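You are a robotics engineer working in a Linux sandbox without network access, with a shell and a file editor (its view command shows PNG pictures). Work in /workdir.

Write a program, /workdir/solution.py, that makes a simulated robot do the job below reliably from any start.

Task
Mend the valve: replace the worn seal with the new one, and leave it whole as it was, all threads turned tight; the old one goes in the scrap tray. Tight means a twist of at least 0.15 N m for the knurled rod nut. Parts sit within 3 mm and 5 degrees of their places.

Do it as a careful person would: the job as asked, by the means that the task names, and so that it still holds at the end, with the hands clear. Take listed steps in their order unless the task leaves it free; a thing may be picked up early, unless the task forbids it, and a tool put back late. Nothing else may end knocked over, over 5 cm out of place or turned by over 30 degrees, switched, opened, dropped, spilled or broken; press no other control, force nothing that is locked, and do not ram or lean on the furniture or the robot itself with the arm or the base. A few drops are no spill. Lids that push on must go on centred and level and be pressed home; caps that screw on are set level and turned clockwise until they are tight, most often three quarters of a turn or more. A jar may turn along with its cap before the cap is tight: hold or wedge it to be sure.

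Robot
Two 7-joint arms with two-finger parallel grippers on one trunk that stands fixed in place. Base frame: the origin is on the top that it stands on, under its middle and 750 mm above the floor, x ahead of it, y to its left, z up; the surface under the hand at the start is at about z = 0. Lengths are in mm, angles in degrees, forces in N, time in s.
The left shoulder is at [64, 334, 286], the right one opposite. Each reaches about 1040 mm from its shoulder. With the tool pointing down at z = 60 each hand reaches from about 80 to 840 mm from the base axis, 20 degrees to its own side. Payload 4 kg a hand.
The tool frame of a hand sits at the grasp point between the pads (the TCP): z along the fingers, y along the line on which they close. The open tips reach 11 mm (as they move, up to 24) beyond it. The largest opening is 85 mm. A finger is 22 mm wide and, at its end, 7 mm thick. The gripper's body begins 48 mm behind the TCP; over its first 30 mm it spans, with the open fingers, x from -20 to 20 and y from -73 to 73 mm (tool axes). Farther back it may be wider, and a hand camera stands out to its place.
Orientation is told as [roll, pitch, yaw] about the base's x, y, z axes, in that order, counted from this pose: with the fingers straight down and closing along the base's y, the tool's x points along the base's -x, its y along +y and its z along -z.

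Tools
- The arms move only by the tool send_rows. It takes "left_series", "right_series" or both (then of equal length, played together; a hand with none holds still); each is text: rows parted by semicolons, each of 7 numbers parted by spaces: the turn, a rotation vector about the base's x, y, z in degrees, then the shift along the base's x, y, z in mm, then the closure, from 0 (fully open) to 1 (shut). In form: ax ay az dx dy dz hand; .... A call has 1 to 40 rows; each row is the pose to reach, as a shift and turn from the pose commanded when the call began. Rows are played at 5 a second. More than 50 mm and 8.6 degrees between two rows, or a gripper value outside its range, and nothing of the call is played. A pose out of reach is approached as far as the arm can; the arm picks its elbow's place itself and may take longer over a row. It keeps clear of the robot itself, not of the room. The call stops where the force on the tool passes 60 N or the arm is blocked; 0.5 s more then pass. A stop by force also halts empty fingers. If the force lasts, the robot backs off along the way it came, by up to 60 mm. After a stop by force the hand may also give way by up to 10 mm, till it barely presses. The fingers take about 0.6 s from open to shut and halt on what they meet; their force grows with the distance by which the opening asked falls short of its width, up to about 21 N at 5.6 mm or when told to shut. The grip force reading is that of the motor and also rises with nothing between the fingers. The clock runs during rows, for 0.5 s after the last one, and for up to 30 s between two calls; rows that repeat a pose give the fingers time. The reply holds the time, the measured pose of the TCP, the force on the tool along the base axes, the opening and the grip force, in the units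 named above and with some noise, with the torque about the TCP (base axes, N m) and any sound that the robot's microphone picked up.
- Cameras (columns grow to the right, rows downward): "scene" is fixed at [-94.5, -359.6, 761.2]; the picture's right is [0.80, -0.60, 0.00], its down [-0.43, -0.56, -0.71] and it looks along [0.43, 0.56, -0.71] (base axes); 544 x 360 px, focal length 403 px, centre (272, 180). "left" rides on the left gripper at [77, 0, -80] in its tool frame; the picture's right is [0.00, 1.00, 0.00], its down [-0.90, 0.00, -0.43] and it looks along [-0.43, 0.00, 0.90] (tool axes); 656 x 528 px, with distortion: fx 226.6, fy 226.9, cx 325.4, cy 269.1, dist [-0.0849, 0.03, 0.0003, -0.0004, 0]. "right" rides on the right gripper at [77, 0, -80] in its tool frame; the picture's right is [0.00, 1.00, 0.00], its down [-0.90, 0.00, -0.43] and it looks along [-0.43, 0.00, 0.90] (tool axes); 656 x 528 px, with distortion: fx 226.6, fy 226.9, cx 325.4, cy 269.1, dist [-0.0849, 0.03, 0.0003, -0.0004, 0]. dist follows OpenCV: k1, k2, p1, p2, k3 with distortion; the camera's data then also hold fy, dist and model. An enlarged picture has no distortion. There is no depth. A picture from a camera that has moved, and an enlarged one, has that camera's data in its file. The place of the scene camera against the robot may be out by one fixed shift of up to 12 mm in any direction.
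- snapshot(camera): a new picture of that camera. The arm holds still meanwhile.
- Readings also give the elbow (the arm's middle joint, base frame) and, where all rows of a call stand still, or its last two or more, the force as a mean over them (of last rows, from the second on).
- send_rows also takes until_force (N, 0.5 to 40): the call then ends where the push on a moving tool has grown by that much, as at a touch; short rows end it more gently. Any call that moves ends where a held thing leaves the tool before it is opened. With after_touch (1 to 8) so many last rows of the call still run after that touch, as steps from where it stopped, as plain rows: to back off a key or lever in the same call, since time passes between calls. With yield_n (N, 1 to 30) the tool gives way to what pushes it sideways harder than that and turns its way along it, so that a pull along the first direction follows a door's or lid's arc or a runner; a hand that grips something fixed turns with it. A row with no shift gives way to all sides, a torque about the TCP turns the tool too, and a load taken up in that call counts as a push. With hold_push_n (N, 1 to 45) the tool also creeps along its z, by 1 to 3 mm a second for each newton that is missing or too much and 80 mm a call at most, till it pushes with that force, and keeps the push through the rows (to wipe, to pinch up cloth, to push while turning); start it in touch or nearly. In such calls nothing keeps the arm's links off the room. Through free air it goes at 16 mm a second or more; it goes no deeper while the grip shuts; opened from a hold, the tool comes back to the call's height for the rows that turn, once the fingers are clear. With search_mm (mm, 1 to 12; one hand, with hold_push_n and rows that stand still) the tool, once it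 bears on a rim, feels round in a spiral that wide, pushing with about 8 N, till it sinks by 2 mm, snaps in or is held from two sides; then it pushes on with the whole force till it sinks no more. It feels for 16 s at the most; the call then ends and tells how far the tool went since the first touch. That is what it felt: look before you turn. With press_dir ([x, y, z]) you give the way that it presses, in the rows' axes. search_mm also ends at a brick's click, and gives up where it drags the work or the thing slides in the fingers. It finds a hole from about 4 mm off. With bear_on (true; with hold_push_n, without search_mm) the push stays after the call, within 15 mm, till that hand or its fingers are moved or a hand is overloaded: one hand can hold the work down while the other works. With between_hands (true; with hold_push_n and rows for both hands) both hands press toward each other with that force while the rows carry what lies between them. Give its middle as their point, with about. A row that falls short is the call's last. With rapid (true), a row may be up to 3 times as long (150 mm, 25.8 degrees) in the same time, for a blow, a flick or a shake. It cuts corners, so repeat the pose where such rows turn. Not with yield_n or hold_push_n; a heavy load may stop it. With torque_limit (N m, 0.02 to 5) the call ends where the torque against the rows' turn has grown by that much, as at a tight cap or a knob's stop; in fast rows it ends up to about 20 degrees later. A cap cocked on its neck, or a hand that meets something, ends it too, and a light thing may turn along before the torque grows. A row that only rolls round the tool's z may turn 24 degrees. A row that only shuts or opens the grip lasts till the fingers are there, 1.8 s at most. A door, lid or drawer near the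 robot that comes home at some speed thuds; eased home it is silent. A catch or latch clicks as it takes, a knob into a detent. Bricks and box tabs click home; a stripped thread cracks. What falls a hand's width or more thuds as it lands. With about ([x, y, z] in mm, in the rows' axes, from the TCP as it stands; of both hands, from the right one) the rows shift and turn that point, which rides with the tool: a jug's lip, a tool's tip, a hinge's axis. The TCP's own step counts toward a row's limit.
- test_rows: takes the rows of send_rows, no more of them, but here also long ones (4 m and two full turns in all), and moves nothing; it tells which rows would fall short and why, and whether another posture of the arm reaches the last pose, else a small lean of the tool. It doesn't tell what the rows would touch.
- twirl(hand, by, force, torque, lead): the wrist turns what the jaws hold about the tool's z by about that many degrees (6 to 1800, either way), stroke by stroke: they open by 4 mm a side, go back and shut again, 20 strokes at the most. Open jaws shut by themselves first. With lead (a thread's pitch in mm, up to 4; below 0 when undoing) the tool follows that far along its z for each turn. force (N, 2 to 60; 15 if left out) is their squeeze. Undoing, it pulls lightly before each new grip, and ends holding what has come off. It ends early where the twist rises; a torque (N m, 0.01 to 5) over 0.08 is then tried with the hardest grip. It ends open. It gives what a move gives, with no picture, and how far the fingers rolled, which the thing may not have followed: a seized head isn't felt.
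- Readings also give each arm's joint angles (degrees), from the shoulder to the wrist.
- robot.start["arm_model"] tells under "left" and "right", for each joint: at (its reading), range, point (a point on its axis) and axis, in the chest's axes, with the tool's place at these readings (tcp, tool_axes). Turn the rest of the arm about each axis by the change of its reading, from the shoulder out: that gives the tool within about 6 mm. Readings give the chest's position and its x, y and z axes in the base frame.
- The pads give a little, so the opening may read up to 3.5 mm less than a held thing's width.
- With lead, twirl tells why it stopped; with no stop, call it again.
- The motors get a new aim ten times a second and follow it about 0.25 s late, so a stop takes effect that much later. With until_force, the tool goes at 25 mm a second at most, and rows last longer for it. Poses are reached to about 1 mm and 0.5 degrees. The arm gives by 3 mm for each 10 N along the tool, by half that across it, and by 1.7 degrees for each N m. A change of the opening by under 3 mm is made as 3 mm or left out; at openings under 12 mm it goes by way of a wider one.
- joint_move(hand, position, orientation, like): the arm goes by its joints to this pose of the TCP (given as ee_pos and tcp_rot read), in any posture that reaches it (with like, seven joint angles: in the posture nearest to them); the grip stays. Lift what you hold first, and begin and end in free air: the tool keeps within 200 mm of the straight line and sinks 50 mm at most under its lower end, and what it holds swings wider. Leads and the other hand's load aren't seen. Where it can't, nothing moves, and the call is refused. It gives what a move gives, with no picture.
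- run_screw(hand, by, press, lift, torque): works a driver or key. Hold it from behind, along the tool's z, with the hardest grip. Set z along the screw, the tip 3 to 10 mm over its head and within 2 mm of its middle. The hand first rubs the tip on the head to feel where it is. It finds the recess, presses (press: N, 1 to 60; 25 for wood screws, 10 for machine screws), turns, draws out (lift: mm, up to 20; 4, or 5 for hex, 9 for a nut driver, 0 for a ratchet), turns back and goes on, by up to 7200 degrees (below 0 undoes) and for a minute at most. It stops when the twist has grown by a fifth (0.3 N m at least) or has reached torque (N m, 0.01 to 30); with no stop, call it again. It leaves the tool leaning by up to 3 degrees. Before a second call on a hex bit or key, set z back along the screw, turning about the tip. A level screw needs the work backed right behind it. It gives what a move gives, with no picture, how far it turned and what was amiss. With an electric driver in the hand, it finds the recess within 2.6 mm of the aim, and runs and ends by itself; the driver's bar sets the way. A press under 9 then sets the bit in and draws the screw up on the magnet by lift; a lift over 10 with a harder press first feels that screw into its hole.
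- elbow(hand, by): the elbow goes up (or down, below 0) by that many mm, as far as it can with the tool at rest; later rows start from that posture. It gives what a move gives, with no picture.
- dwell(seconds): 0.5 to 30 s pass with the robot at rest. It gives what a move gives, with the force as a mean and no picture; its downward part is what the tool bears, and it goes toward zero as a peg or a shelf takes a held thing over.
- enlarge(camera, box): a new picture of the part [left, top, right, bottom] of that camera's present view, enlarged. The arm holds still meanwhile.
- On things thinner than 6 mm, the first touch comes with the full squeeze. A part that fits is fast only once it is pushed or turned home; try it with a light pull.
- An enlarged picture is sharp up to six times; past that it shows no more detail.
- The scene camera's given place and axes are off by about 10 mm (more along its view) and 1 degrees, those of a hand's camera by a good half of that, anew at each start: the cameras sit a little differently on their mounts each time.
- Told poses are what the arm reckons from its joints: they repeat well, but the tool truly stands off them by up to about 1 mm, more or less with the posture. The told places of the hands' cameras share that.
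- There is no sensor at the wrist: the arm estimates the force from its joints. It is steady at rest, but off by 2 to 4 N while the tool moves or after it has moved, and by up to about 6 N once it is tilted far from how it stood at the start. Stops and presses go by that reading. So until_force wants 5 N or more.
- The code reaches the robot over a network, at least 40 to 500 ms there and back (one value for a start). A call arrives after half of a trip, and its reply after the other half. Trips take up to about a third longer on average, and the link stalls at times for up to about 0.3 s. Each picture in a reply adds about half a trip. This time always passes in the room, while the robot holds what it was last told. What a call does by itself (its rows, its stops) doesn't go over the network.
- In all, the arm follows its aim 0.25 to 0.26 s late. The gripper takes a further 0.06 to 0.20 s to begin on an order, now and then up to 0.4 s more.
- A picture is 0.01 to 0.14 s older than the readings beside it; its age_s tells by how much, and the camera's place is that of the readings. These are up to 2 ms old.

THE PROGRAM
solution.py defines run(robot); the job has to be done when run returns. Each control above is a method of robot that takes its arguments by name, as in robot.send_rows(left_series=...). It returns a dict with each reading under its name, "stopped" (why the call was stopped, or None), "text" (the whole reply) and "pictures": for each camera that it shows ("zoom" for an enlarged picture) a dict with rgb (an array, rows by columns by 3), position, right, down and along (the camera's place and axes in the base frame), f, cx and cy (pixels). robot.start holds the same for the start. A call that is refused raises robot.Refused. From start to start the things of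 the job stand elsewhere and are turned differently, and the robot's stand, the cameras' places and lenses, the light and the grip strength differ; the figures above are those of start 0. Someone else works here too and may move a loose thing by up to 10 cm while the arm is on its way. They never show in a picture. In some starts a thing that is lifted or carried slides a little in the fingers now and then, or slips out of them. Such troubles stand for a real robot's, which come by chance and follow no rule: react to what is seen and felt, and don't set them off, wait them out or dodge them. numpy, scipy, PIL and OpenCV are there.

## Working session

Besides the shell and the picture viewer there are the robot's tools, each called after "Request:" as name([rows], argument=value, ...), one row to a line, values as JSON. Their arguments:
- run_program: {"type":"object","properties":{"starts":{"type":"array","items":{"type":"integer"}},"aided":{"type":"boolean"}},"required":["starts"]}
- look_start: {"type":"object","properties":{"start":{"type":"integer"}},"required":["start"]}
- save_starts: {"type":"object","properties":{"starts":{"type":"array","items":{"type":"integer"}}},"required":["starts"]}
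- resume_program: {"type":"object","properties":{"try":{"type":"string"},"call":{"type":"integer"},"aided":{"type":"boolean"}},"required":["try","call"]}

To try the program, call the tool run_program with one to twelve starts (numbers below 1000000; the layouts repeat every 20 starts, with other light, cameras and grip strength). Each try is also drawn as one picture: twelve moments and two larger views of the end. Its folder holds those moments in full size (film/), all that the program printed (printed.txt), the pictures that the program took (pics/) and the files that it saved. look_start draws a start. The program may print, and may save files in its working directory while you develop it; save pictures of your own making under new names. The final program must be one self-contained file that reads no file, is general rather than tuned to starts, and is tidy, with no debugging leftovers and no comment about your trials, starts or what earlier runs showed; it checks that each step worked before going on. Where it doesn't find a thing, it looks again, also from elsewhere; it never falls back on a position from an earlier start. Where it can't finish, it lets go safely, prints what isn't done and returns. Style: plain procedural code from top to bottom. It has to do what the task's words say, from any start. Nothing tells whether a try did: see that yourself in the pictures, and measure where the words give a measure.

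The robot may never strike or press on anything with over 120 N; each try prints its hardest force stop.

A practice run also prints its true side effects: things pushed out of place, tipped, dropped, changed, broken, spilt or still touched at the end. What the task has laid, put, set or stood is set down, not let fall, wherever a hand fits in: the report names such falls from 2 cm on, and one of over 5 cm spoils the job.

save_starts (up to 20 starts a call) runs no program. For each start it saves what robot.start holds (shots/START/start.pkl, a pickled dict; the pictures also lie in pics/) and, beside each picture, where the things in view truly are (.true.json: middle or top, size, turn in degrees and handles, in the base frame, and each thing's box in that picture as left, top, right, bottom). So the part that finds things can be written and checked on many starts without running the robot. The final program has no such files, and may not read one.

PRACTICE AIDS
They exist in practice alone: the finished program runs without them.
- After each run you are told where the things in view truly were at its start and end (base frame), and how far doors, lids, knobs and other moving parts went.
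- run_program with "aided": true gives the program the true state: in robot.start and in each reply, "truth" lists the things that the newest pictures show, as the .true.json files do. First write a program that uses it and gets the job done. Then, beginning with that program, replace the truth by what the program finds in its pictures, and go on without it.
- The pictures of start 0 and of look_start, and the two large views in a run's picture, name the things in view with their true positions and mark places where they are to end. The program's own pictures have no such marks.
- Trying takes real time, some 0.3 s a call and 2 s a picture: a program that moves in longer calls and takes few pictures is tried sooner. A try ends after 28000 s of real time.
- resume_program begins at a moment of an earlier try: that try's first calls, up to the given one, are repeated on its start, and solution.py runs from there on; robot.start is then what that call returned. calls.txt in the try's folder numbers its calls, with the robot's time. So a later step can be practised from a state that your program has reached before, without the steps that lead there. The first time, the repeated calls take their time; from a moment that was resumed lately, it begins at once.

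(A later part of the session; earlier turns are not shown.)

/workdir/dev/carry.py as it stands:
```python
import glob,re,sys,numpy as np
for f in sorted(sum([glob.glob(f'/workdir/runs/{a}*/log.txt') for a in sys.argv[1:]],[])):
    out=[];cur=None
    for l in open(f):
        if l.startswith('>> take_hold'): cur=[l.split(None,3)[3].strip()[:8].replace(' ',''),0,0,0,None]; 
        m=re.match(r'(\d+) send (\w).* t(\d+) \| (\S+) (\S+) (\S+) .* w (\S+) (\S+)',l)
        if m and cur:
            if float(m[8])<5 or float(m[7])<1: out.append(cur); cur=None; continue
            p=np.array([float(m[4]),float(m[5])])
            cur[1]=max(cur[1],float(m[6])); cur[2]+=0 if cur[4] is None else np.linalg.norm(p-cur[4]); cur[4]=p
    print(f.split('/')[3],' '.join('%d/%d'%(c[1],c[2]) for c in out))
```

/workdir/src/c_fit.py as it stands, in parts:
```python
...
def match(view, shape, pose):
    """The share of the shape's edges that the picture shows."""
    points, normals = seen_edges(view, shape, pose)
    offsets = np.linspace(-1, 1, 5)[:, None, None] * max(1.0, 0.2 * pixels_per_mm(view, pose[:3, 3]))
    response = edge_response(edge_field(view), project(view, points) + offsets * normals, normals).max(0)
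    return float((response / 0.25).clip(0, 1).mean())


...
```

Request:
run_program(starts=[241,242,243,244,246,250,251,252])

```text
start 241: the program ran to its end; ended at 1004 s after 463 calls; force stops 0; side effects: none; picture: runs/032_start241/film.png
truly, at the start (base frame, mm): new seal middle [148.0, 147.0, 7.0], turned -136.0 degrees; air barrel middle [240.0, 72.0, 60.0], turned -90.0 degrees; brass piston middle [240.0, 72.0, 76.0], turned -90.0 degrees; end cover middle [240.0, 72.0, 82.0], turned -90.0 degrees; knurled rod nut middle [240.0, 98.0, 97.0], turned -90.0 degrees; knurled rod nut middle [240.0, 46.0, 97.0], turned -90.0 degrees; scrap tray top [240.0, -118.0, 4.0], turned -69.0 degrees; valve leaflet middle [443.0, -46.0, 133.0], turned -91.0 degrees; scrap tray middle [240.0, -118.0, 20.0], turned -69.0 degrees; parts box middle [690.0, 542.0, 23.0], turned -97.0 degrees
truly, at the end (base frame, mm): new seal middle [240.0, 72.0, 49.0], turned -61.0 degrees; air barrel middle [240.0, 72.0, 60.0], turned -90.0 degrees; brass piston middle [240.0, 72.0, 76.0], turned -90.0 degrees; end cover middle [240.0, 72.0, 82.0], turned -90.0 degrees; knurled rod nut middle [240.0, 98.0, 97.0], turned -118.0 degrees; knurled rod nut middle [240.0, 46.0, 97.0], turned -109.0 degrees; worn seal middle [242.0, -117.0, 11.0], turned -159.0 degrees; scrap tray top [240.0, -118.0, 4.0], turned -69.0 degrees
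The valve is mended, its nuts are tight and the worn seal is in the scrap tray.
END calls 463 t 1003.5 main right

start 242: the program ran to its end; ended at 1269 s after 573 calls; force stops 0; side effects: none; picture: runs/032_start242/film.png
truly, at the start (base frame, mm): new seal middle [230.0, -244.0, 7.0], turned -143.0 degrees; air barrel middle [380.0, 13.0, 60.0], turned 45.0 degrees; brass piston middle [380.0, 13.0, 76.0], turned 45.0 degrees; end cover middle [380.0, 13.0, 82.0], turned 45.0 degrees; knurled rod nut middle [362.0, -6.0, 97.0], turned 45.0 degrees; knurled rod nut middle [399.0, 31.0, 97.0], turned 45.0 degrees; scrap tray top [581.0, 204.0, 4.0], turned 45.0 degrees; valve leaflet middle [252.0, 208.0, 133.0], turned 43.0 degrees; scrap tray middle [581.0, 204.0, 20.0], turned 45.0 degrees
truly, at the end (base frame, mm): new seal middle [380.0, 13.0, 49.0], turned -22.0 degrees; air barrel middle [380.0, 13.0, 60.0], turned 45.0 degrees; brass piston middle [380.0, 13.0, 76.0], turned 45.0 degrees; end cover middle [380.0, 13.0, 82.0], turned 45.0 degrees; knurled rod nut middle [362.0, -6.0, 97.0], turned -126.0 degrees; knurled rod nut middle [399.0, 31.0, 97.0], turned 144.0 degrees; worn seal middle [581.0, 203.0, 11.0], turned -45.0 degrees; scrap tray top [581.0, 204.0, 4.0], turned 45.0 degrees; supply carton middle [419.0, 653.0, 55.0], turned 48.0 degrees
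[call 142] Mishap: the left hand stopped: stopped in row 3 (left hand): the held thing left the tool; the commanded pose is now the measured one.
[call 288] Mishap: the left hand stopped: stopped in row 9 (left hand): the held thing left the tool; the commanded pose is now the measured one.
The valve is mended, its nuts are tight and the worn seal is in the scrap tray.
END calls 573 t 1268.7 main left

start 243: the program ran to its end; ended at 1177 s after 494 calls; force stops 0; side effects: none; picture: runs/032_start243/film.png
truly, at the start (base frame, mm): new seal middle [75.0, 95.0, 7.0], turned -88.0 degrees; air barrel middle [190.0, 72.0, 60.0], turned -90.0 degrees; brass piston middle [190.0, 72.0, 76.0], turned -90.0 degrees; end cover middle [190.0, 72.0, 82.0], turned -90.0 degrees; knurled rod nut middle [190.0, 98.0, 97.0], turned -90.0 degrees; knurled rod nut middle [190.0, 46.0, 97.0], turned -90.0 degrees; scrap tray top [182.0, -119.0, 4.0], turned -89.0 degrees; valve leaflet middle [463.0, -19.0, 133.0], turned -91.0 degrees; parts box middle [640.0, 542.0, 23.0], turned -97.0 degrees
truly, at the end (base frame, mm): new seal middle [190.0, 72.0, 49.0], turned -34.0 degrees; air barrel middle [190.0, 72.0, 60.0], turned -90.0 degrees; brass piston middle [190.0, 72.0, 76.0], turned -166.0 degrees; end cover middle [190.0, 72.0, 82.0], turned -90.0 degrees; knurled rod nut middle [190.0, 98.0, 97.0], turned 134.0 degrees; knurled rod nut middle [190.0, 46.0, 97.0], turned 128.0 degrees; worn seal middle [184.0, -119.0, 11.0], turned 2.0 degrees; scrap tray top [182.0, -119.0, 4.0], turned -89.0 degrees; supply carton middle [615.0, -408.0, 55.0], turned -87.0 degrees
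The valve is mended, its nuts are tight and the worn seal is in the scrap tray.
END calls 494 t 1176.8 main left

start 244: the program ran to its end; ended at 1137 s after 502 calls; force stops 0; side effects: none; picture: runs/032_start244/film.png
truly, at the start (base frame, mm): new seal middle [402.0, 235.0, 7.0], turned 11.0 degrees; air barrel middle [240.0, 22.0, 60.0], turned -90.0 degrees; brass piston middle [240.0, 22.0, 76.0], turned -90.0 degrees; end cover middle [240.0, 22.0, 82.0], turned -90.0 degrees; knurled rod nut middle [240.0, 48.0, 97.0], turned -90.0 degrees; knurled rod nut middle [240.0, -4.0, 97.0], turned -90.0 degrees; scrap tray top [144.0, -194.0, 4.0], turned -62.0 degrees; valve leaflet middle [576.0, -1.0, 133.0], turned -82.0 degrees; scrap tray middle [144.0, -194.0, 20.0], turned -62.0 degrees; parts box middle [690.0, 492.0, 23.0], turned -97.0 degrees
truly, at the end (base frame, mm): new seal middle [240.0, 22.0, 49.0], turned -94.0 degrees; air barrel middle [240.0, 22.0, 60.0], turned -90.0 degrees; brass piston middle [240.0, 22.0, 76.0], turned -85.0 degrees; end cover middle [240.0, 22.0, 82.0], turned -90.0 degrees; knurled rod nut middle [240.0, 48.0, 97.0], turned 109.0 degrees; knurled rod nut middle [240.0, -4.0, 97.0], turned 158.0 degrees; worn seal middle [146.0, -194.0, 11.0], turned 27.0 degrees; scrap tray top [144.0, -194.0, 4.0], turned -62.0 degrees
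The valve is mended, its nuts are tight and the worn seal is in the scrap tray.
END calls 502 t 1136.7 main left

start 246: the program ran to its end; ended at 1221 s after 528 calls; force stops 0; side effects: none; picture: runs/032_start246/film.png
truly, at the start (base frame, mm): new seal middle [73.0, 76.0, 7.0], turned 145.0 degrees; air barrel middle [240.0, 122.0, 60.0], turned -90.0 degrees; brass piston middle [240.0, 122.0, 76.0], turned -90.0 degrees; end cover middle [240.0, 122.0, 82.0], turned -90.0 degrees; knurled rod nut middle [240.0, 148.0, 97.0], turned -90.0 degrees; knurled rod nut middle [240.0, 96.0, 97.0], turned -90.0 degrees; scrap tray top [310.0, -95.0, 4.0], turned -59.0 degrees; valve leaflet middle [568.0, 54.0, 133.0], turned -107.0 degrees; scrap tray middle [310.0, -95.0, 20.0], turned -59.0 degrees; parts box middle [690.0, 592.0, 23.0], turned -97.0 degrees
truly, at the end (base frame, mm): new seal middle [240.0, 122.0, 49.0], turned -169.0 degrees; air barrel middle [240.0, 122.0, 60.0], turned -90.0 degrees; brass piston middle [240.0, 122.0, 76.0], turned -104.0 degrees; end cover middle [240.0, 122.0, 82.0], turned -90.0 degrees; knurled rod nut middle [240.0, 148.0, 97.0], turned 109.0 degrees; knurled rod nut middle [240.0, 96.0, 97.0], turned 121.0 degrees; worn seal middle [311.0, -94.0, 11.0], turned -149.0 degrees; scrap tray top [310.0, -95.0, 4.0], turned -59.0 degrees
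[call 230] Mishap: the right hand stopped: stopped in row 15 (right hand): the held thing left the tool; the commanded pose is now the measured one.
[call 347] Mishap: the right hand stopped: stopped in row 4 (right hand): the held thing left the tool; the commanded pose is now the measured one.
The valve is mended, its nuts are tight and the worn seal is in the scrap tray.
END calls 528 t 1220.6 main right

start 250: the program ran to its end; ended at 1110 s after 508 calls; force stops 0; side effects: none; picture: runs/032_start250/film.png
truly, at the start (base frame, mm): new seal middle [121.0, 141.0, 7.0], turned 54.0 degrees; air barrel middle [240.0, 122.0, 60.0], turned -90.0 degrees; brass piston middle [240.0, 122.0, 76.0], turned -90.0 degrees; end cover middle [240.0, 122.0, 82.0], turned -90.0 degrees; knurled rod nut middle [240.0, 148.0, 97.0], turned -90.0 degrees; knurled rod nut middle [240.0, 96.0, 97.0], turned -90.0 degrees; scrap tray top [151.0, -54.0, 4.0], turned -76.0 degrees; valve leaflet middle [447.0, 83.0, 133.0], turned -91.0 degrees; scrap tray middle [151.0, -54.0, 20.0], turned -76.0 degrees; parts box middle [690.0, 592.0, 23.0], turned -97.0 degrees
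truly, at the end (base frame, mm): new seal middle [240.0, 122.0, 49.0], turned 100.0 degrees; air barrel middle [240.0, 122.0, 60.0], turned -90.0 degrees; brass piston middle [240.0, 122.0, 76.0], turned -92.0 degrees; end cover middle [240.0, 122.0, 82.0], turned -90.0 degrees; knurled rod nut middle [240.0, 148.0, 97.0], turned -21.0 degrees; knurled rod nut middle [240.0, 96.0, 97.0], turned 127.0 degrees; worn seal middle [152.0, -53.0, 11.0], turned -166.0 degrees; scrap tray top [151.0, -54.0, 4.0], turned -76.0 degrees
[call 329] Mishap: the right hand stopped: stopped in row 5 (right hand): the held thing left the tool; the commanded pose is now the measured one.
The valve is mended, its nuts are tight and the worn seal is in the scrap tray.
END calls 508 t 1110.3 main right

start 251: the program ran to its end; ended at 1211 s after 485 calls; force stops 0; side effects: none; picture: runs/032_start251/film.png
truly, at the start (base frame, mm): new seal middle [274.0, 212.0, 7.0], turned -11.0 degrees; air barrel middle [240.0, 72.0, 60.0], turned -90.0 degrees; brass piston middle [240.0, 72.0, 76.0], turned -90.0 degrees; end cover middle [240.0, 72.0, 82.0], turned -90.0 degrees; knurled rod nut middle [240.0, 98.0, 97.0], turned -90.0 degrees; knurled rod nut middle [240.0, 46.0, 97.0], turned -90.0 degrees; scrap tray top [175.0, -152.0, 4.0], turned -129.0 degrees; valve leaflet middle [486.0, 68.0, 133.0], turned -99.0 degrees; scrap tray middle [175.0, -152.0, 20.0], turned -129.0 degrees
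truly, at the end (base frame, mm): new seal middle [240.0, 72.0, 49.0], turned -176.0 degrees; air barrel middle [240.0, 72.0, 60.0], turned -90.0 degrees; brass piston middle [240.0, 72.0, 76.0], turned -90.0 degrees; end cover middle [240.0, 71.0, 82.0], turned -90.0 degrees; knurled rod nut middle [240.0, 98.0, 97.0], turned -119.0 degrees; knurled rod nut middle [240.0, 46.0, 97.0], turned 134.0 degrees; worn seal middle [176.0, -154.0, 11.0], turned -39.0 degrees; scrap tray top [175.0, -152.0, 4.0], turned -129.0 degrees
The valve is mended, its nuts are tight and the worn seal is in the scrap tray.
END calls 485 t 1210.8 main left

start 252: the program ran to its end; ended at 1149 s after 504 calls; force stops 0; side effects: none; picture: runs/032_start252/film.png
truly, at the start (base frame, mm): new seal middle [230.0, 177.0, 7.0], turned -143.0 degrees; air barrel middle [240.0, 22.0, 60.0], turned -90.0 degrees; brass piston middle [240.0, 22.0, 76.0], turned -90.0 degrees; end cover middle [240.0, 22.0, 82.0], turned -90.0 degrees; knurled rod nut middle [240.0, 48.0, 97.0], turned -90.0 degrees; knurled rod nut middle [240.0, -4.0, 97.0], turned -90.0 degrees; scrap tray top [301.0, -184.0, 4.0], turned -58.0 degrees; valve leaflet middle [563.0, 91.0, 133.0], turned -77.0 degrees; scrap tray middle [301.0, -184.0, 20.0], turned -58.0 degrees
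truly, at the end (base frame, mm): new seal middle [240.0, 22.0, 49.0], turned -164.0 degrees; air barrel middle [240.0, 22.0, 60.0], turned -90.0 degrees; brass piston middle [240.0, 22.0, 76.0], turned -90.0 degrees; end cover middle [240.0, 22.0, 82.0], turned -90.0 degrees; knurled rod nut middle [240.0, 48.0, 97.0], turned -139.0 degrees; knurled rod nut middle [240.0, -4.0, 97.0], turned -143.0 degrees; worn seal middle [302.0, -184.0, 11.0], turned -148.0 degrees; scrap tray top [301.0, -184.0, 4.0], turned -58.0 degrees
[call 253] Mishap: the new seal is not between the fingers.
The valve is mended, its nuts are tight and the worn seal is in the scrap tray.
END calls 504 t 1148.9 main right
```

```bash
cd /workdir; python3 dev/carry.py 032; wc -l solution.py; for d in runs/032_*; do echo "$(basename $d) $(grep -c hold_p $d/log.txt) $(grep -c search $d/log.txt) grip $(awk '/ w 22\.0 /{for(i=1;i<NF;i++) if($i=="w"){print $(i+2); exit}}' $d/log.txt) minq $(grep -B1 'look .* OK' $d/log.txt | grep -o 'q[01]\.[0-9]*' | sort | head -3 | tr '\n' ' ')"; done
```

```text
032_start241 142/95 141/134 145/173 159/117 151/174 150/193 149/120 151/173 158/117 146/173 146/97 146/136
032_start242 142/86 142/88 146/132 159/118 0/0 151/144 149/278 150/299 151/143 160/119 147/132 152/130 146/88
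032_start243 144/95 143/98 146/214 159/153 151/316 150/194 145/305 149/216 151/318 159/151 146/212 147/95 146/95
032_start244 142/96 143/124 146/140 158/113 151/144 149/240 148/269 151/141 159/114 146/136 146/96 146/125
032_start246 142/95 142/94 145/135 0/0 159/117 151/139 149/230 148/174 151/139 158/116 0/0 146/139 146/96 146/96
032_start250 146/135 142/169 146/275 158/141 150/190 149/197 149/121 151/189 159/144 0/0 146/273 146/134 146/170
032_start251 142/88 143/135 146/240 159/164 151/274 149/238 77/188 148/93 152/271 158/166 147/240 146/88 146/136
032_start252 142/94 142/95 146/136 158/115 151/169 149/217 149/102 151/170 159/115 146/135 146/94 145/95
1510 solution.py
032_start241 2 0 grip 40.6 minq q0.67 q0.68 q0.68 
032_start242 2 0 grip  minq q0.59 q0.60 q0.62 
032_start243 2 0 grip 35.9 minq q0.72 q0.73 q0.74 
032_start244 2 0 grip  minq q0.76 q0.77 q0.79 
032_start246 2 0 grip 42.7 minq q0.68 q0.70 q0.71 
032_start250 2 0 grip  minq q0.66 q0.68 q0.69 
032_start251 2 0 grip 37.7 minq q0.63 q0.67 q0.68 
032_start252 2 0 grip 22.1 minq q0.74 q0.74 q0.75 
```

```bash
cd /workdir; cat > dev/qs.py <<'E'
import glob,re,sys,collections,numpy as np
S=collections.defaultdict(list)
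for f in sorted(sum([glob.glob(f'/workdir/runs/{a}*/log.txt') for a in sys.argv[1:]],[])):
    ctx='';q=None;n=0
    for l in open(f):
        if l.startswith('>>'): ctx=l.split()[1]
        m=re.match(r'(\d+) ',l)
        if m: n=int(m[1])
        m=re.search(r' q(\d\.\d+)',l)
        if l.startswith('     fit') and m:
            q=float(m[1])
            if ctx=='calibrate': S['calibrate','valve'].append((q,f.split('/')[3],n))
        m=re.match(r'     look (.*?) (OK|NONE)',l)
        if m: S[ctx,m[1].replace('first ','').replace('second ','')].append((q,f.split('/')[3],n))
        if l.startswith('   grip'): ctx='after grip'
for k,v in sorted(S.items()):
    v.sort()
    if v[0][0]<0.8: print(k,len(v),'med %.2f'%v[len(v)//2][0],' '.join('%.2f@%s:%d'%(a,b[-3:],c) for a,b,c in v[:4]))
E
python3 dev/qs.py 021 029 030 032
```

```text
('after grip', 'cover') 16 med 0.73 0.63@204:349 0.65@207:323 0.67@209:329 0.67@215:403
('after grip', 'new seal') 16 med 0.74 0.64@215:329 0.66@250:284 0.67@207:273 0.68@209:280
('after grip', 'piston') 16 med 0.75 0.70@208:308 0.71@204:332 0.73@241:300 0.73@243:336
('calibrate', 'valve') 566 med 0.87 0.74@216:49 0.74@215:48 0.75@209:67 0.76@107:47
('check_grip', 'new seal') 36 med 0.89 0.79@206:298 0.80@209:275 0.81@215:324 0.82@251:285
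('check_grip', 'nut') 64 med 0.85 0.74@241:328 0.76@242:495 0.77@207:332 0.77@215:414
('check_grip', 'piston') 32 med 0.74 0.67@241:295 0.68@200:346 0.68@200:349 0.68@206:332
('cinch', 'nut') 16 med 0.88 0.77@209:523 0.78@242:569 0.79@207:409 0.80@242:484
('draw_off', 'cover') 36 med 0.79 0.67@207:207 0.69@209:215 0.71@246:215 0.72@204:205
('draw_off', 'piston') 36 med 0.75 0.63@113:229 0.65@114:222 0.66@111:222 0.67@203:235
('draw_off', 'worn seal') 35 med 0.81 0.74@114:249 0.74@215:261 0.76@209:251 0.76@242:318
('in_seat', 'cover') 1 med 0.78 0.78@206:225
('in_seat', 'piston') 1 med 0.73 0.73@246:240
('lower_into', 'cover') 41 med 0.87 0.70@206:384 0.72@201:334 0.72@202:335 0.72@215:419
('lower_into', 'new seal') 39 med 0.81 0.62@201:286 0.63@118:309 0.67@215:312 0.69@200:317
('lower_into', 'nut') 41 med 0.82 0.68@201:345 0.69@113:426 0.69@118:371 0.72@215:453
('lower_into', 'piston') 39 med 0.75 0.66@200:344 0.68@111:330 0.68@112:300 0.68@206:363
('take_hold', 'cover') 42 med 0.89 0.77@215:224 0.79@111:212 0.80@201:218 0.80@206:219
('take_hold', 'nut') 75 med 0.85 0.69@111:136 0.71@111:354 0.74@215:147 0.76@114:140
('take_hold', 'piston') 40 med 0.68 0.45@200:222 0.46@205:224 0.48@111:225 0.48@118:233
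('take_hold', 'worn seal') 37 med 0.73 0.52@111:251 0.55@113:258 0.60@118:259 0.60@216:256
('tighten', 'nut') 802 med 0.81 0.59@111:451 0.60@111:414 0.61@111:441 0.62@111:471
('unscrew', 'nut') 754 med 0.82 0.56@114:138 0.59@114:96 0.59@114:121 0.59@114:131
```

Request:
save_starts(starts=[300,301,302,303,304,305,306,307,308,309,310,311,312,313,314,315,316,317,318,319])

```text
shots/300: start.pkl, pics/000_scene.true.json, pics/000_right.true.json, pics/000_left.true.json
shots/301: start.pkl, pics/000_scene.true.json, pics/000_right.true.json, pics/000_left.true.json
shots/302: start.pkl, pics/000_scene.true.json, pics/000_right.true.json, pics/000_left.true.json
shots/303: start.pkl, pics/000_scene.true.json, pics/000_right.true.json, pics/000_left.true.json
shots/304: start.pkl, pics/000_scene.true.json, pics/000_right.true.json, pics/000_left.true.json
shots/305: start.pkl, pics/000_scene.true.json, pics/000_right.true.json, pics/000_left.true.json
shots/306: start.pkl, pics/000_scene.true.json, pics/000_right.true.json, pics/000_left.true.json
shots/307: start.pkl, pics/000_scene.true.json, pics/000_right.true.json, pics/000_left.true.json
shots/308: start.pkl, pics/000_scene.true.json, pics/000_right.true.json, pics/000_left.true.json
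shots/309: start.pkl, pics/000_scene.true.json, pics/000_right.true.json, pics/000_left.true.json
shots/310: start.pkl, pics/000_scene.true.json, pics/000_right.true.json, pics/000_left.true.json
shots/311: start.pkl, pics/000_scene.true.json, pics/000_right.true.json, pics/000_left.true.json
shots/312: start.pkl, pics/000_scene.true.json, pics/000_right.true.json, pics/000_left.true.json
shots/313: start.pkl, pics/000_scene.true.json, pics/000_right.true.json, pics/000_left.true.json
shots/314: start.pkl, pics/000_scene.true.json, pics/000_right.true.json, pics/000_left.true.json
shots/315: start.pkl, pics/000_scene.true.json, pics/000_right.true.json, pics/000_left.true.json
shots/316: start.pkl, pics/000_scene.true.json, pics/000_right.true.json, pics/000_left.true.json
shots/317: start.pkl, pics/000_scene.true.json, pics/000_right.true.json, pics/000_left.true.json
shots/318: start.pkl, pics/000_scene.true.json, pics/000_right.true.json, pics/000_left.true.json
shots/319: start.pkl, pics/000_scene.true.json, pics/000_right.true.json, pics/000_left.true.json
```

```bash
cd /workdir && ls && cat build.sh && wc -l src/*.py && ls runs | tail -5 && ls shots | head -80
```

```text
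build.sh
dev
pics
runs
shots
solution.py
src
src_013
src_016
src_018
src_029
start0
tr.py
#!/bin/bash
cd /workdir
python3 - "$@" <<'P'
import glob,sys
parts=[open(f).read().strip('\n') for f in sorted(glob.glob('src/*.py'))]
s='\n\n\n'.join(parts)+'\n'
for extra in sys.argv[1:]: s+=open(f'dev/{extra}.py').read()
compile(s,'solution.py','exec'); open('solution.py','w').write(s); print(len(s.split('\n')),'lines')
P
   54 src/a_head.py
   81 src/b_camera.py
   47 src/b_shapes.py
  100 src/c_fit.py
   48 src/d_things.py
  134 src/e_room.py
  192 src/f_arm.py
  211 src/g_find.py
  438 src/h_handle.py
  126 src/i_run.py
 1431 total
032_start244
032_start246
032_start250
032_start251
032_start252
0
1
10
11
12
13
14
15
16
17
18
19
2
3
300
301
302
303
304
305
306
307
308
309
310
311
312
313
314
315
316
317
318
319
4
5
6
7
8
9
```

```bash
cd /workdir && cat src/a_head.py src/b_camera.py src/b_shapes.py
```

```text
"""Mends the valve: takes it apart, scraps the worn seal, fits the new one and builds the valve up again.

Lengths are in mm and angles in degrees. A pose is a 4 x 4 matrix in the base frame. A hand's pose has z up and
its fingers closing along y; a thing's pose lies in the middle of its underside, with x along its length.
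"""
import itertools
from types import SimpleNamespace

import cv2
import numpy as np
from scipy import ndimage
from scipy.optimize import least_squares
from scipy.spatial.transform import Rotation

X, Y, Z = np.eye(3)
HANDS = ("left", "right")
NUTS = ("first nut", "second nut")
REACH = (255.0, 690.0)      # from the shoulder, with the fingers pointing down
TWIST = 120.0               # how far the wrist turns either way from its middle
HIGH = 400.0                # a hand at this height is above everything on the table
LOOK = 150.0                # height from which a thing is measured before it is gripped
WRIST = 310.0               # from the TCP to the middle of the wrist
ROD_TOP, NEEDLE_TOP = 100.0, 72.0
THREAD = 6.0                # how far a nut goes down its rod
LEAD = 2 * TWIST / 360      # how far it goes in one stroke, at a pitch of 1 mm
TRAY_FLOOR, PLATE = 4.0, 6.0
NUT_OPENING = 31.0
TIGHT = 0.15                # the twist asked for, in N m
PAD_TWIST = 0.006           # the twist at which the pads slip round a nut, for each newton that presses them on it
BEARING = (-9.0, 20.0, 0.0)     # an aim this far beside a gripped nut presses one pad on it with some 35 N
TILTS = (0, 30, 60, 90, 115, 150, 180)     # from which a fallen part's pose is sought
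LEANS = (-30, -15, 0, 20, 40, 60)          # of a hand that takes a fallen part; above zero its camera rises
TIPPING = 68                # how far a hand leans at most to set a part down
CELL = 10.0                 # of the room's height map
AREA = (0.0, 780.0, -560.0, 560.0)

COLOURS = {                 # ranges of hue, saturation and brightness
    "mat": ((120, 188), (0.24, 0.6), (0.15, 9)),
    "white": ((0, 360), (0, 0.24), (0.55, 9)),
    "dark": ((0, 360), (0, 0.24), (0, 0.85)),
    "brass": ((34, 75), (0.45, 1), (0.2, 9)),
    "brown": ((8, 42), (0.35, 1), (0.2, 9)),
    "blue": ((195, 245), (0.5, 1), (0.2, 9)),
    "red": ((335, 372), (0.5, 1), (0.3, 9)),
}


class Mishap(Exception):
    """A step did not work."""


FAILURES = (Mishap, ValueError, cv2.error)      # the latter two come of pictures that show nothing to fit


# ---------------------------------------------------------------- poses and cameras

def wrap(angle):
    return (angle + 180.0) % 360.0 - 180.0


def turn(axis, degrees):
    return Rotation.from_rotvec(np.asarray(axis, float) * degrees, degrees=True).as_matrix()


def frame(position, axes=np.eye(3)):
    pose = np.eye(4)
    pose[:3, :3], pose[:3, 3] = axes, position
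    return pose


def upright(position, yaw):
    return frame(position, turn(Z, yaw))


def at_height(pose, z):
    return frame([*pose[:2, 3], z], pose[:3, :3])


def carry_points(pose, points):
    return np.asarray(points, float) @ pose[:3, :3].T + pose[:3, 3]


def heading(pose):
    return np.degrees(np.arctan2(pose[1, 0], pose[0, 0]))


def distance(pose, other):
    """Between two poses, as seen from above."""
    return np.linalg.norm(pose[:2, 3] - other[:2, 3])


def make_view(picture, pose):
    """A picture with its lens, taken by a camera at that pose."""
    return {"pose": pose, "rgb": picture["rgb"], "dist": picture.get("dist"),
            "focal": np.array([picture["f"], picture.get("fy", picture["f"])]),
            "centre": np.array([picture["cx"], picture["cy"]]) - 0.5}


def project(view, points):
    """Pixel places of base-frame points; what is behind the camera lands far outside."""
    local = (np.asarray(points, float) - view["pose"][:3, 3]) @ view["pose"][:3, :3]
    ray = local[..., :2] / np.maximum(local[..., 2:], 1e-3)
    ray = np.where(local[..., 2:] > 1e-3, np.clip(ray, -30.0, 30.0), 30.0)
    if view["dist"] is not None:
        k1, k2, p1, p2, k3 = view["dist"]
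        x, y = ray[..., 0], ray[..., 1]
        r2 = x * x + y * y
        gain = 1 + r2 * (k1 + r2 * (k2 + r2 * k3))
        ray = np.stack([x * gain + 2 * p1 * x * y + p2 * (r2 + 2 * x * x),
                        y * gain + p1 * (r2 + 2 * y * y) + 2 * p2 * x * y], -1)
    return ray * view["focal"] + view["centre"]


def sample(image, pixels):
    """Values of an image at pixel places (rows by columns by 2), zero outside it."""
    return cv2.remap(image, pixels.astype(np.float32), None, cv2.INTER_LINEAR)


def pixels_per_mm(view, point):
    return view["focal"][0] / ((point - view["pose"][:3, 3]) @ view["pose"][:3, 2])


def coloured(view, colour, any_light=False):
    """1 where the picture has that colour, else 0. Brightness counts against the mat's."""
    hue, saturation, value = cv2.split(cv2.cvtColor(cv2.GaussianBlur(view["rgb"], (0, 0), 0.7) / np.float32(255),
                                                    cv2.COLOR_RGB2HSV))

    def tinted(hues, saturations, _):
        return ((hue - hues[0]) % 360 <= hues[1] - hues[0]) & (saturation == saturation.clip(*saturations))

    mask, (dimmest, brightest) = tinted(*COLOURS[colour]), COLOURS[colour][2]
    if not any_light:
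        value /= np.median(np.append(value[tinted(*COLOURS["mat"])], 0.5))
        mask &= (value >= dimmest) & (value <= brightest)
    return mask.astype(np.float32)
# ---------------------------------------------------------------- shapes
# A shape is a list of edge points: place, direction, a face normal that must look at the camera, and one that must not.

def rim(length, width, corner, degrees):
    """The points of a rounded rectangle whose outward normals lie at those angles, and the normals."""
    normals = np.array([turn(Z, angle + 1e-4) @ X for angle in degrees])
    return np.sign(normals) * [length / 2 - corner, width / 2 - corner, 0] + corner * normals, normals


def loop(length, width, corner, centre, up, out=0.0):
    """A level edge, seen from where the face with the normal up * z + out * outward is seen."""
    both = np.hstack(rim(length, width, corner, range(361)))
    run = np.r_[0, np.cumsum(np.linalg.norm(np.diff(both[:, :3], axis=0), axis=1))]
    marks = np.linspace(0, run[-1], max(20, int(run[-1] / 1.5)), endpoint=False)
    points, normals = np.hsplit(np.stack([np.interp(marks, run, column) for column in both.T], 1), 2)
    return np.stack([points + centre, np.cross(Z, normals), up * Z + out * normals, 0 * normals], 1)


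def ring(diameter, centre, up, out=0.0):
    return loop(diameter, diameter, diameter / 2, centre, up, out)


def prism(length, width, corner, low, high, chamfer):
    """An upright body with rounded corners and chamfered rims, as it shows from above."""
    flanks = [[point + z * Z, Z, turn(Z, way) @ normal, turn(Z, -way) @ normal]
              for point, normal in zip(*rim(length, width, corner, range(5, 360, 10)))
              for z in np.arange(low + chamfer + 0.75, high - chamfer, 1.5) for way in (-5, 5)]
    return np.vstack([loop(length - 2 * chamfer, width - 2 * chamfer, corner - chamfer, high * Z, 1),
                      loop(length, width, corner, (high - chamfer) * Z, 1, 1), flanks,
                      loop(length, width, corner, (low + chamfer) * Z, 0, 1)])


def drum(diameter, low, high, chamfer):
    return prism(diameter, diameter, diameter / 2, low, high, chamfer)


def hole(diameter, centre):
    return np.vstack([ring(diameter + 1.8, centre, 1), ring(diameter, centre - 0.9 * Z, 1, -1)])


def block(height, bore):
    holes = [hole(diameter, x * X + height * Z) for x, diameter in ((0, bore), (26, 6.5), (-26, 6.5))]
    return np.vstack([prism(70, 44, 4.5, 0, height, 0.5), *holes])


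def moved(shape, shift, axes=np.eye(3)):
    return shape @ axes.T + np.array([shift, [0, 0, 0], [0, 0, 0], [0, 0, 0]])
```

```bash
cd /workdir && cat src/c_fit.py src/d_things.py src/e_room.py
```

```text
# ---------------------------------------------------------------- fitting shapes to the edges of a picture

def edge_field(view):
    """Edge strength (0 to 1) and direction of each pixel, as a vector of twice the edge normal's angle."""
    if "edges" not in view:
        light = np.log(cv2.GaussianBlur(view["rgb"].astype(np.float32), (0, 0), 1.1) + 25.0)
        gx, gy = cv2.Scharr(light, -1, 1, 0) / 32, cv2.Scharr(light, -1, 0, 1) / 32
        power = (gx * gx + gy * gy).sum(2)
        noise = np.sqrt(np.median(power))
        strength = np.sqrt(power)
        gain = (strength / (strength + 6 * noise + 0.01)) ** 2 / (power + 1e-9)
        view["edges"] = np.dstack([(gx * gx - gy * gy).sum(2) * gain, (2 * gx * gy).sum(2) * gain]).astype(np.float32)
    return view["edges"]


def blurred_field(view, blur):
    if blur not in view:
        view[blur] = cv2.GaussianBlur(edge_field(view), (0, 0), blur)
    return view[blur]


def seen_edges(view, shape, pose):
    """The shape's edge points that face the camera, and their normals in the picture."""
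    eye = carry_points(np.linalg.inv(pose), view["pose"][:3, 3]) - shape[:, 0]
    eye /= np.linalg.norm(eye, axis=1, keepdims=True)
    edges = shape[((eye * shape[:, 2]).sum(1) > 0) & ((eye * shape[:, 3]).sum(1) <= 0)]
    points = carry_points(pose, edges[:, 0])
    along = project(view, points + 0.1 * edges[:, 1] @ pose[:3, :3].T) - project(view, points)
    along /= np.linalg.norm(along, axis=1, keepdims=True) + 1e-9
    return points, along[:, ::-1] * [1, -1]


def edge_response(field, pixels, normals):
    doubled = np.stack([normals[:, 0] ** 2 - normals[:, 1] ** 2, 2 * normals[:, 0] * normals[:, 1]], -1)
    return (sample(field, pixels) * doubled).sum(-1)


def twisted(pose, axes, step):
    """The pose shifted along, and turned at its own origin about, the given axes."""
    return frame(pose[:3, 3] + axes @ step[:3], turn(axes @ step[3:], 1.0) @ pose[:3, :3])


def search_shape(view, shape, pose, axes, spans, grain):
    """The best pose on a grid that reaches spans (three in mm, three in degrees) each way from the given one."""
    field = blurred_field(view, round(max(0.5, 0.55 * grain * pixels_per_mm(view, pose[:3, 3])), 1))
    reach = np.linalg.norm(shape[:, 0] - shape[:, 0].mean(0), axis=1).mean()
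    steps = [grain] * 3 + [np.degrees(grain / reach)] * 3
    ticks = [np.linspace(-span, span, 2 * int(np.ceil(span / step)) + 1) for span, step in zip(spans, steps)]
    shifts = np.array(list(itertools.product(*ticks[:3]))) @ axes.T
    best, best_score = pose, -np.inf
    for angles in itertools.product(*ticks[3:]):
        turned = twisted(pose, axes, np.array([0, 0, 0, *angles]))
        points, normals = seen_edges(view, shape, turned)
        every = max(1, len(points) // 200)
        for batch in np.array_split(shifts, len(shifts) // 400 + 1):
            scores = edge_response(field, project(view, points[::every] + batch[:, None]), normals[::every]).mean(1)
            if scores.max() > best_score:
                best, best_score = frame(batch[scores.argmax()]) @ turned, scores.max()
    return best


def edge_errors(view, shape, pose, axes, free, width):
    """For each edge point, how the free shifts and turns move it across its edge, and last how far off the picture's
    edge lies, sought within about width. All in pixels, and weighted by how clear that edge is."""
    points, normals = seen_edges(view, shape, pose)
    pixels, own = project(view, points), carry_points(np.linalg.inv(pose), points)
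    offsets = np.linspace(-2.5, 2.5, 21)[:, None] * width
    response = edge_response(edge_field(view), pixels + offsets[..., None] * normals, normals).clip(0) ** 2
    weights = response * np.exp(-0.5 * (offsets / width) ** 2)
    total = weights.sum(0)
    nudged = [project(view, carry_points(twisted(pose, axes, 0.01 * np.eye(6)[k]), own)) for k in free]
    columns = [((shifted - pixels) * normals).sum(1) / 0.01 for shifted in nudged]
    columns.append((weights * offsets).sum(0) / (total + 1e-9))
    return (np.array(columns) * np.sqrt(total / (total + 0.15))).T


def refine_shape(views, shape, pose, axes, free, grain):
    """Draws the shape's edges onto the pictures', by those of the six shifts and turns that are free."""
    for power in np.linspace(1, 0, 18):
        widths = [max(0.6 * grain * pixels_per_mm(view, pose[:3, 3]), 1) ** power for view in views]
        rows = np.vstack([edge_errors(view, shape, pose, axes, free, width) for view, width in zip(views, widths)])
        slopes, step = rows[:, :-1], np.zeros(6)
        step[free] = np.linalg.solve(slopes.T @ slopes + np.eye(len(free)), slopes.T @ rows[:, -1])
        pose = twisted(pose, axes, 1.4 * step)
    return pose


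def match(view, shape, pose):
    """The share of the shape's edges that the picture shows."""
    points, normals = seen_edges(view, shape, pose)
    offsets = np.linspace(-1, 1, 5)[:, None, None] * max(1.0, 0.2 * pixels_per_mm(view, pose[:3, 3]))
    response = edge_response(edge_field(view), project(view, points) + offsets * normals, normals).max(0)
    return float((response / 0.25).clip(0, 1).mean())


def fit_shape(view, shape, pose, spans, axes=np.eye(3), grain=1.2):
    """The shape's pose in a picture, within spans of the given one, and how well it matches there."""
    pose = search_shape(view, shape, pose, axes, spans, grain)
    pose = refine_shape([view], shape, pose, axes, np.flatnonzero(spans), grain)
    return pose, match(view, shape, pose)
# ---------------------------------------------------------------- the things

def thing(shape, colour, size, face, boxes=None):
    """shape: its edges as it stands; face: edge points on top of it that show its colour; boxes: the room that it
    takes, each as x, y, length, width and height."""
    return SimpleNamespace(shape=shape, colour=colour, size=np.array(size, float), face=face[:, 0], seat=None,
                           round=size[0] == size[1], boxes=boxes or [(0, 0, *size)])


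def part(shape, colour, size, face, seat, pinch, grasp, holds, below=None, mark=None):
    """A thing that comes off the valve. seat: its place there; pinch: its width in the fingers; grasp: the TCP's
    height over its underside; holds: points at which it can be gripped when it has fallen, first its bulk's middle;
    below: its shape upside down, if that is another; mark: the diameter of a ring that shows only on its top (1) or
    its underside (-1). Its solid has its edges from all sides."""
    item = thing(shape, colour, size, face)
    item.seat, item.pinch, item.grasp, item.holds, item.mark = seat, pinch, grasp, np.array(holds, float), mark
    item.solid = np.vstack([shape, moved(shape if below is None else below, size[2] * Z, turn(X, 180))])
    item.either_way = below is None
    return item


NUT = np.vstack([drum(21.8, 2.5, 14, 0.3), hole(6.3, 14 * Z)])
NUT_BELOW = np.vstack([drum(21.8, 0, 11.5, 0.3), ring(15.7, 14 * Z, 1), ring(16, 13.8 * Z, 1, 1), hole(6.3, 14 * Z)])
NUT_TOP = np.vstack([ring(20.6, 14 * Z, 1), hole(6.3, 14 * Z)])
SEAL = np.vstack([drum(28, 0, 14, 0.7), hole(5.2, 14 * Z)])
PISTON = np.vstack([drum(30, 0, 9.7, 0.9), drum(12, 9.7, 29, 0.9)])
PISTON_BELOW = np.vstack([drum(30, 19.3, 29, 0.9), hole(5.3, 29 * Z)])
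VALVE = np.vstack([moved(NUT_TOP, [26, 0, 90]), moved(NUT_TOP, [-26, 0, 90]), ring(10.2, 90 * Z, 1),
                   loop(69.5, 43.5, 4, 90 * Z, 1)])
THINGS = {
    "valve": thing(VALVE, "dark", (124, 80, 104), loop(30, 32, 8, 90 * Z, 1),
                   [(0, 0, 124, 80, PLATE), (0, 0, 90, 40, 30), (0, 0, 14, 84, 42), (0, 0, 72, 44, 46),
                    (0, 0, 7, 7, NEEDLE_TOP), (26, 0, 7, 7, ROD_TOP), (-26, 0, 7, 7, ROD_TOP)]),
    "tray": thing(loop(128, 102, 2, 40 * Z, 1), "red", (128, 102, 40), loop(90, 64, 8, 40 * Z, 1),
                  [(0, 0, 128, 102, TRAY_FLOOR), (61, 0, 6, 102, 40), (-61, 0, 6, 102, 40),
                   (0, 48, 128, 6, 40), (0, -48, 128, 6, 40)]),
    **{name: part(NUT, "white", (22, 22, 14), ring(15, 14 * Z, 1), (x, 0, 90), pinch=22, grasp=27,
                  holds=[8 * Z], below=NUT_BELOW, mark=(15.7, -1))
       for name, x in zip(NUTS, (26, -26))},
    "cover": part(block(16, 12.6), "dark", (70, 44, 16), loop(40, 32, 8, 16 * Z, 1), (0, 0, 74), pinch=44, grasp=27,
                  holds=[(x, 0, 8) for x in (0, -24, 24)]),
    "piston": part(PISTON, "brass", (30, 30, 29), ring(6, 29 * Z, 1), (0, 0, 61), pinch=12, grasp=40,
                   holds=[5 * Z, 23 * Z], below=PISTON_BELOW),
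    "barrel": part(block(28, 30.5), "blue", (70, 44, 28), loop(40, 38, 8, 28 * Z, 1), (0, 0, 46), pinch=44, grasp=32,
                   holds=[(x, 0, 14) for x in (0, -24, 24)], below=block(28, 28.5), mark=(32.8, 1)),
    **{name: part(SEAL, colour, (28, 28, 14), ring(18, 14 * Z, 1), (0, 0, 42), pinch=28, grasp=30, holds=[7 * Z])
       for name, colour in (("worn seal", "brown"), ("new seal", "white"))},
}
# ---------------------------------------------------------------- the room

def floor_points(spacing):
    xs, ys = np.arange(AREA[0], AREA[1] + 1, spacing), np.arange(AREA[2], AREA[3] + 1, spacing)
    return np.stack([*np.meshgrid(xs, ys, indexing="ij"), np.zeros((len(xs), len(ys)))], -1)


def covered(pose, length, width, margin=0.0):
    """The map's cells within margin of a rectangle."""
    outside = np.abs(carry_points(np.linalg.inv(upright(pose[:3, 3], heading(pose))), floor_points(CELL))[..., :2])
    return np.linalg.norm((outside - [length / 2, width / 2]).clip(0), axis=-1) <= margin


def map_room(job):
    """Heights of what stands on the table beside the job's own things: space is free where the mat shows through it."""
    floor, views = floor_points(CELL), survey_views(job)
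    rooms = [cv2.distanceTransform(coloured(view, "mat").astype(np.uint8), cv2.DIST_L2, 3) for view in views]
    solid = floor[..., 0] > 20
    solid &= ~covered(np.eye(4), 0, 0, 110)
    for hand in HANDS:
        solid &= ~covered(frame([*job.shoulder[hand], 0]), 0, 0, 90)
    for name, pose in job.where.items():
        solid &= ~covered(pose, *THINGS[name].size[:2], 15 + THINGS[name].size[2] / 4)
    job.room = np.zeros(solid.shape)
    for z in np.arange(12.0, 320.0, 14.0):
        for view, room in zip(views, rooms):
            depth = (floor + z * Z - view["pose"][:3, 3]) @ view["pose"][:3, 2]
            solid &= sample(room, project(view, floor + z * Z)) * depth / view["focal"][0] < 0.6 * CELL
        job.room[solid] = z + 14.0
        solid = ndimage.binary_dilation(solid, np.ones((3, 3)))
    if "valve" in job.where:
        away = np.linalg.norm(floor[..., :2] - job.where["valve"][:2, 3], axis=-1)
        job.room = np.minimum(job.room, 60 + 2 * (away - 110).clip(0))
    robot_parts = [(np.eye(4), 0, 0, 50, 100), (np.eye(4), 150, 56, 0, 135), (np.eye(4), 0, 0, 25, 700)]
    robot_parts += [(frame([*job.shoulder[hand], 0]), 0, 0, 55, 700) for hand in HANDS]
    for pose, length, width, margin, height in robot_parts:
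        job.room = np.maximum(job.room, height * covered(pose, length, width, margin))


def boxes_of(name, pose):
    """A thing as boxes that stand on the table: pose, length, width and height."""
    return [(at_height(pose @ frame([x, y, 0]), 0), length, width, pose[2, 3] + height)
            for x, y, length, width, height in THINGS[name].boxes]


def boxes(job, without=None):
    poses = {**job.where, **{name: seat_of(job, name) for name in job.inside if "valve" in job.where}}
    return [box for name, pose in poses.items() if name != without for box in boxes_of(name, pose)]


def heights(job, without=None):
    """The room's map with the job's things where they are now."""
    tops = [height * covered(pose, length, width, 4) for pose, length, width, height in boxes(job, without)]
    return np.max([job.room, *tops], 0)


def gap(obstacles, points):
    """How far the nearest of the points is from boxes; below zero inside one."""
    outside = np.array([np.abs((points - pose[:3, 3]) @ pose[:3, :3]) - [length / 2, width / 2, height]
                        for pose, length, width, height in obstacles])
    return (np.linalg.norm(outside.clip(0), axis=-1) + outside.max(-1).clip(None, 0)).min()


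def seat_of(job, name):
    return job.where["valve"] @ frame(THINGS[name].seat)


def footing(job, point):
    """The height of what a part lies on at a point: the tray's floor, the valve's plate or the mat."""
    for name, level in (("tray", TRAY_FLOOR), ("valve", PLATE)):
        if name in job.where:
            inside = np.abs(carry_points(np.linalg.inv(job.where[name]), point)) < THINGS[name].size / 2
            if inside[:2].all():
                return level
    return 0.0


def slopes(tops):
    """The map with a steep slope round everything, so that room to the side counts like room above."""
    away = np.linalg.norm(np.mgrid[-3:4, -3:4], axis=0) * CELL
    return ndimage.grey_dilation(np.where(tops > 0, tops, -100.0), footprint=away < 3.3 * CELL,
                                 structure=-4 * (away - CELL).clip(0), mode="nearest")


def height_at(tops, points):
    cells = (points[..., :2] - [AREA[0], AREA[2]]) / CELL
    return ndimage.map_coordinates(tops, np.moveaxis(cells, -1, 0), order=1, mode="nearest")


def hand_points(opening):
    """Points on the underside of a hand: finger tips, fingers, knuckles, camera, body and wrist."""
    half = opening / 2
    fingers = [[x, side * y, z] for side in (-1, 1) for x in (-11, -4, 4, 11)
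               for y, z in ((half, -24), (half + 7, -24), (half + 10, -12), (half + 22, 0), (half + 26, 12))]
    layers = [(-20, 20, 73, 25), (-105, -40, 25, 58), (-45, 45, 45, 80)]
    layers += [(-55, 55, 60, z) for z in range(120, 241, 40)] + [(-65, 65, 95, z) for z in range(280, 401, 40)]
    return np.array(fingers + [[x, y, z] for near, far, half, z in layers
                               for x in np.linspace(near, far, 6) for y in np.linspace(-half, half, 9)])


def laden_points(job, hand):
    """The points of a hand as it is now, and of what it holds."""
    points = hand_points(job.now[hand + "_gripper_width"])
    return np.vstack([points, carry_points(job.grip, THINGS[job.held].solid[::7, 0])]) if job.held else points


def clearance(ground, pose, points):
    placed = carry_points(pose, points)
    return (placed[:, 2] - height_at(ground, placed)).min()


def likely_places(job, views, name, last=None):
    """Places where the pictures agree on a patch of the thing's colour and size with mat round it, likeliest first.
    What the fingers or the rest of the room hide does not count."""
    item, spacing = THINGS[name], 4.0
    floor = floor_points(spacing)
    points = floor + min(0.7 * item.size[2], 20.0) * Z
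    shown, mat, seen = np.zeros((3, *floor.shape[:2]), np.float32)
    for view in views:
        pixels, past_fingers = project(view, points), np.ones(view["rgb"].shape[:2], np.float32)
        past_fingers[int(1.12 * view["centre"][1]):] = 0
        rays = np.linspace(points, (points + view["pose"][:3, 3]) / 2, 16)
        in_sight = sample(past_fingers, pixels) * (rays[..., 2] > height_at(job.room, rays)).all(0)
        shown += in_sight * sample(coloured(view, item.colour), pixels)
        mat += in_sight * sample(coloured(view, "mat"), pixels)
        seen += in_sight
    radius = np.sqrt(item.size[0] * item.size[1]) / 2 / spacing
    core, whole, beside = (ndimage.gaussian_filter(layer / (seen + 0.3), width * radius, mode="constant")
                           for layer, width in ((shown, 0.5), (shown, 1.8), (mat, 1.8)))
    score = (core - whole) * (beside + 0.1)
    peaks = (score == ndimage.maximum_filter(score, int(2 * radius) + 3)) & (score > 0.03)
    if last is not None:
        score /= 1 + (np.linalg.norm(floor[..., :2] - last[:2], axis=-1) / 150) ** 2
    return floor[peaks][np.argsort(-score[peaks])]
```

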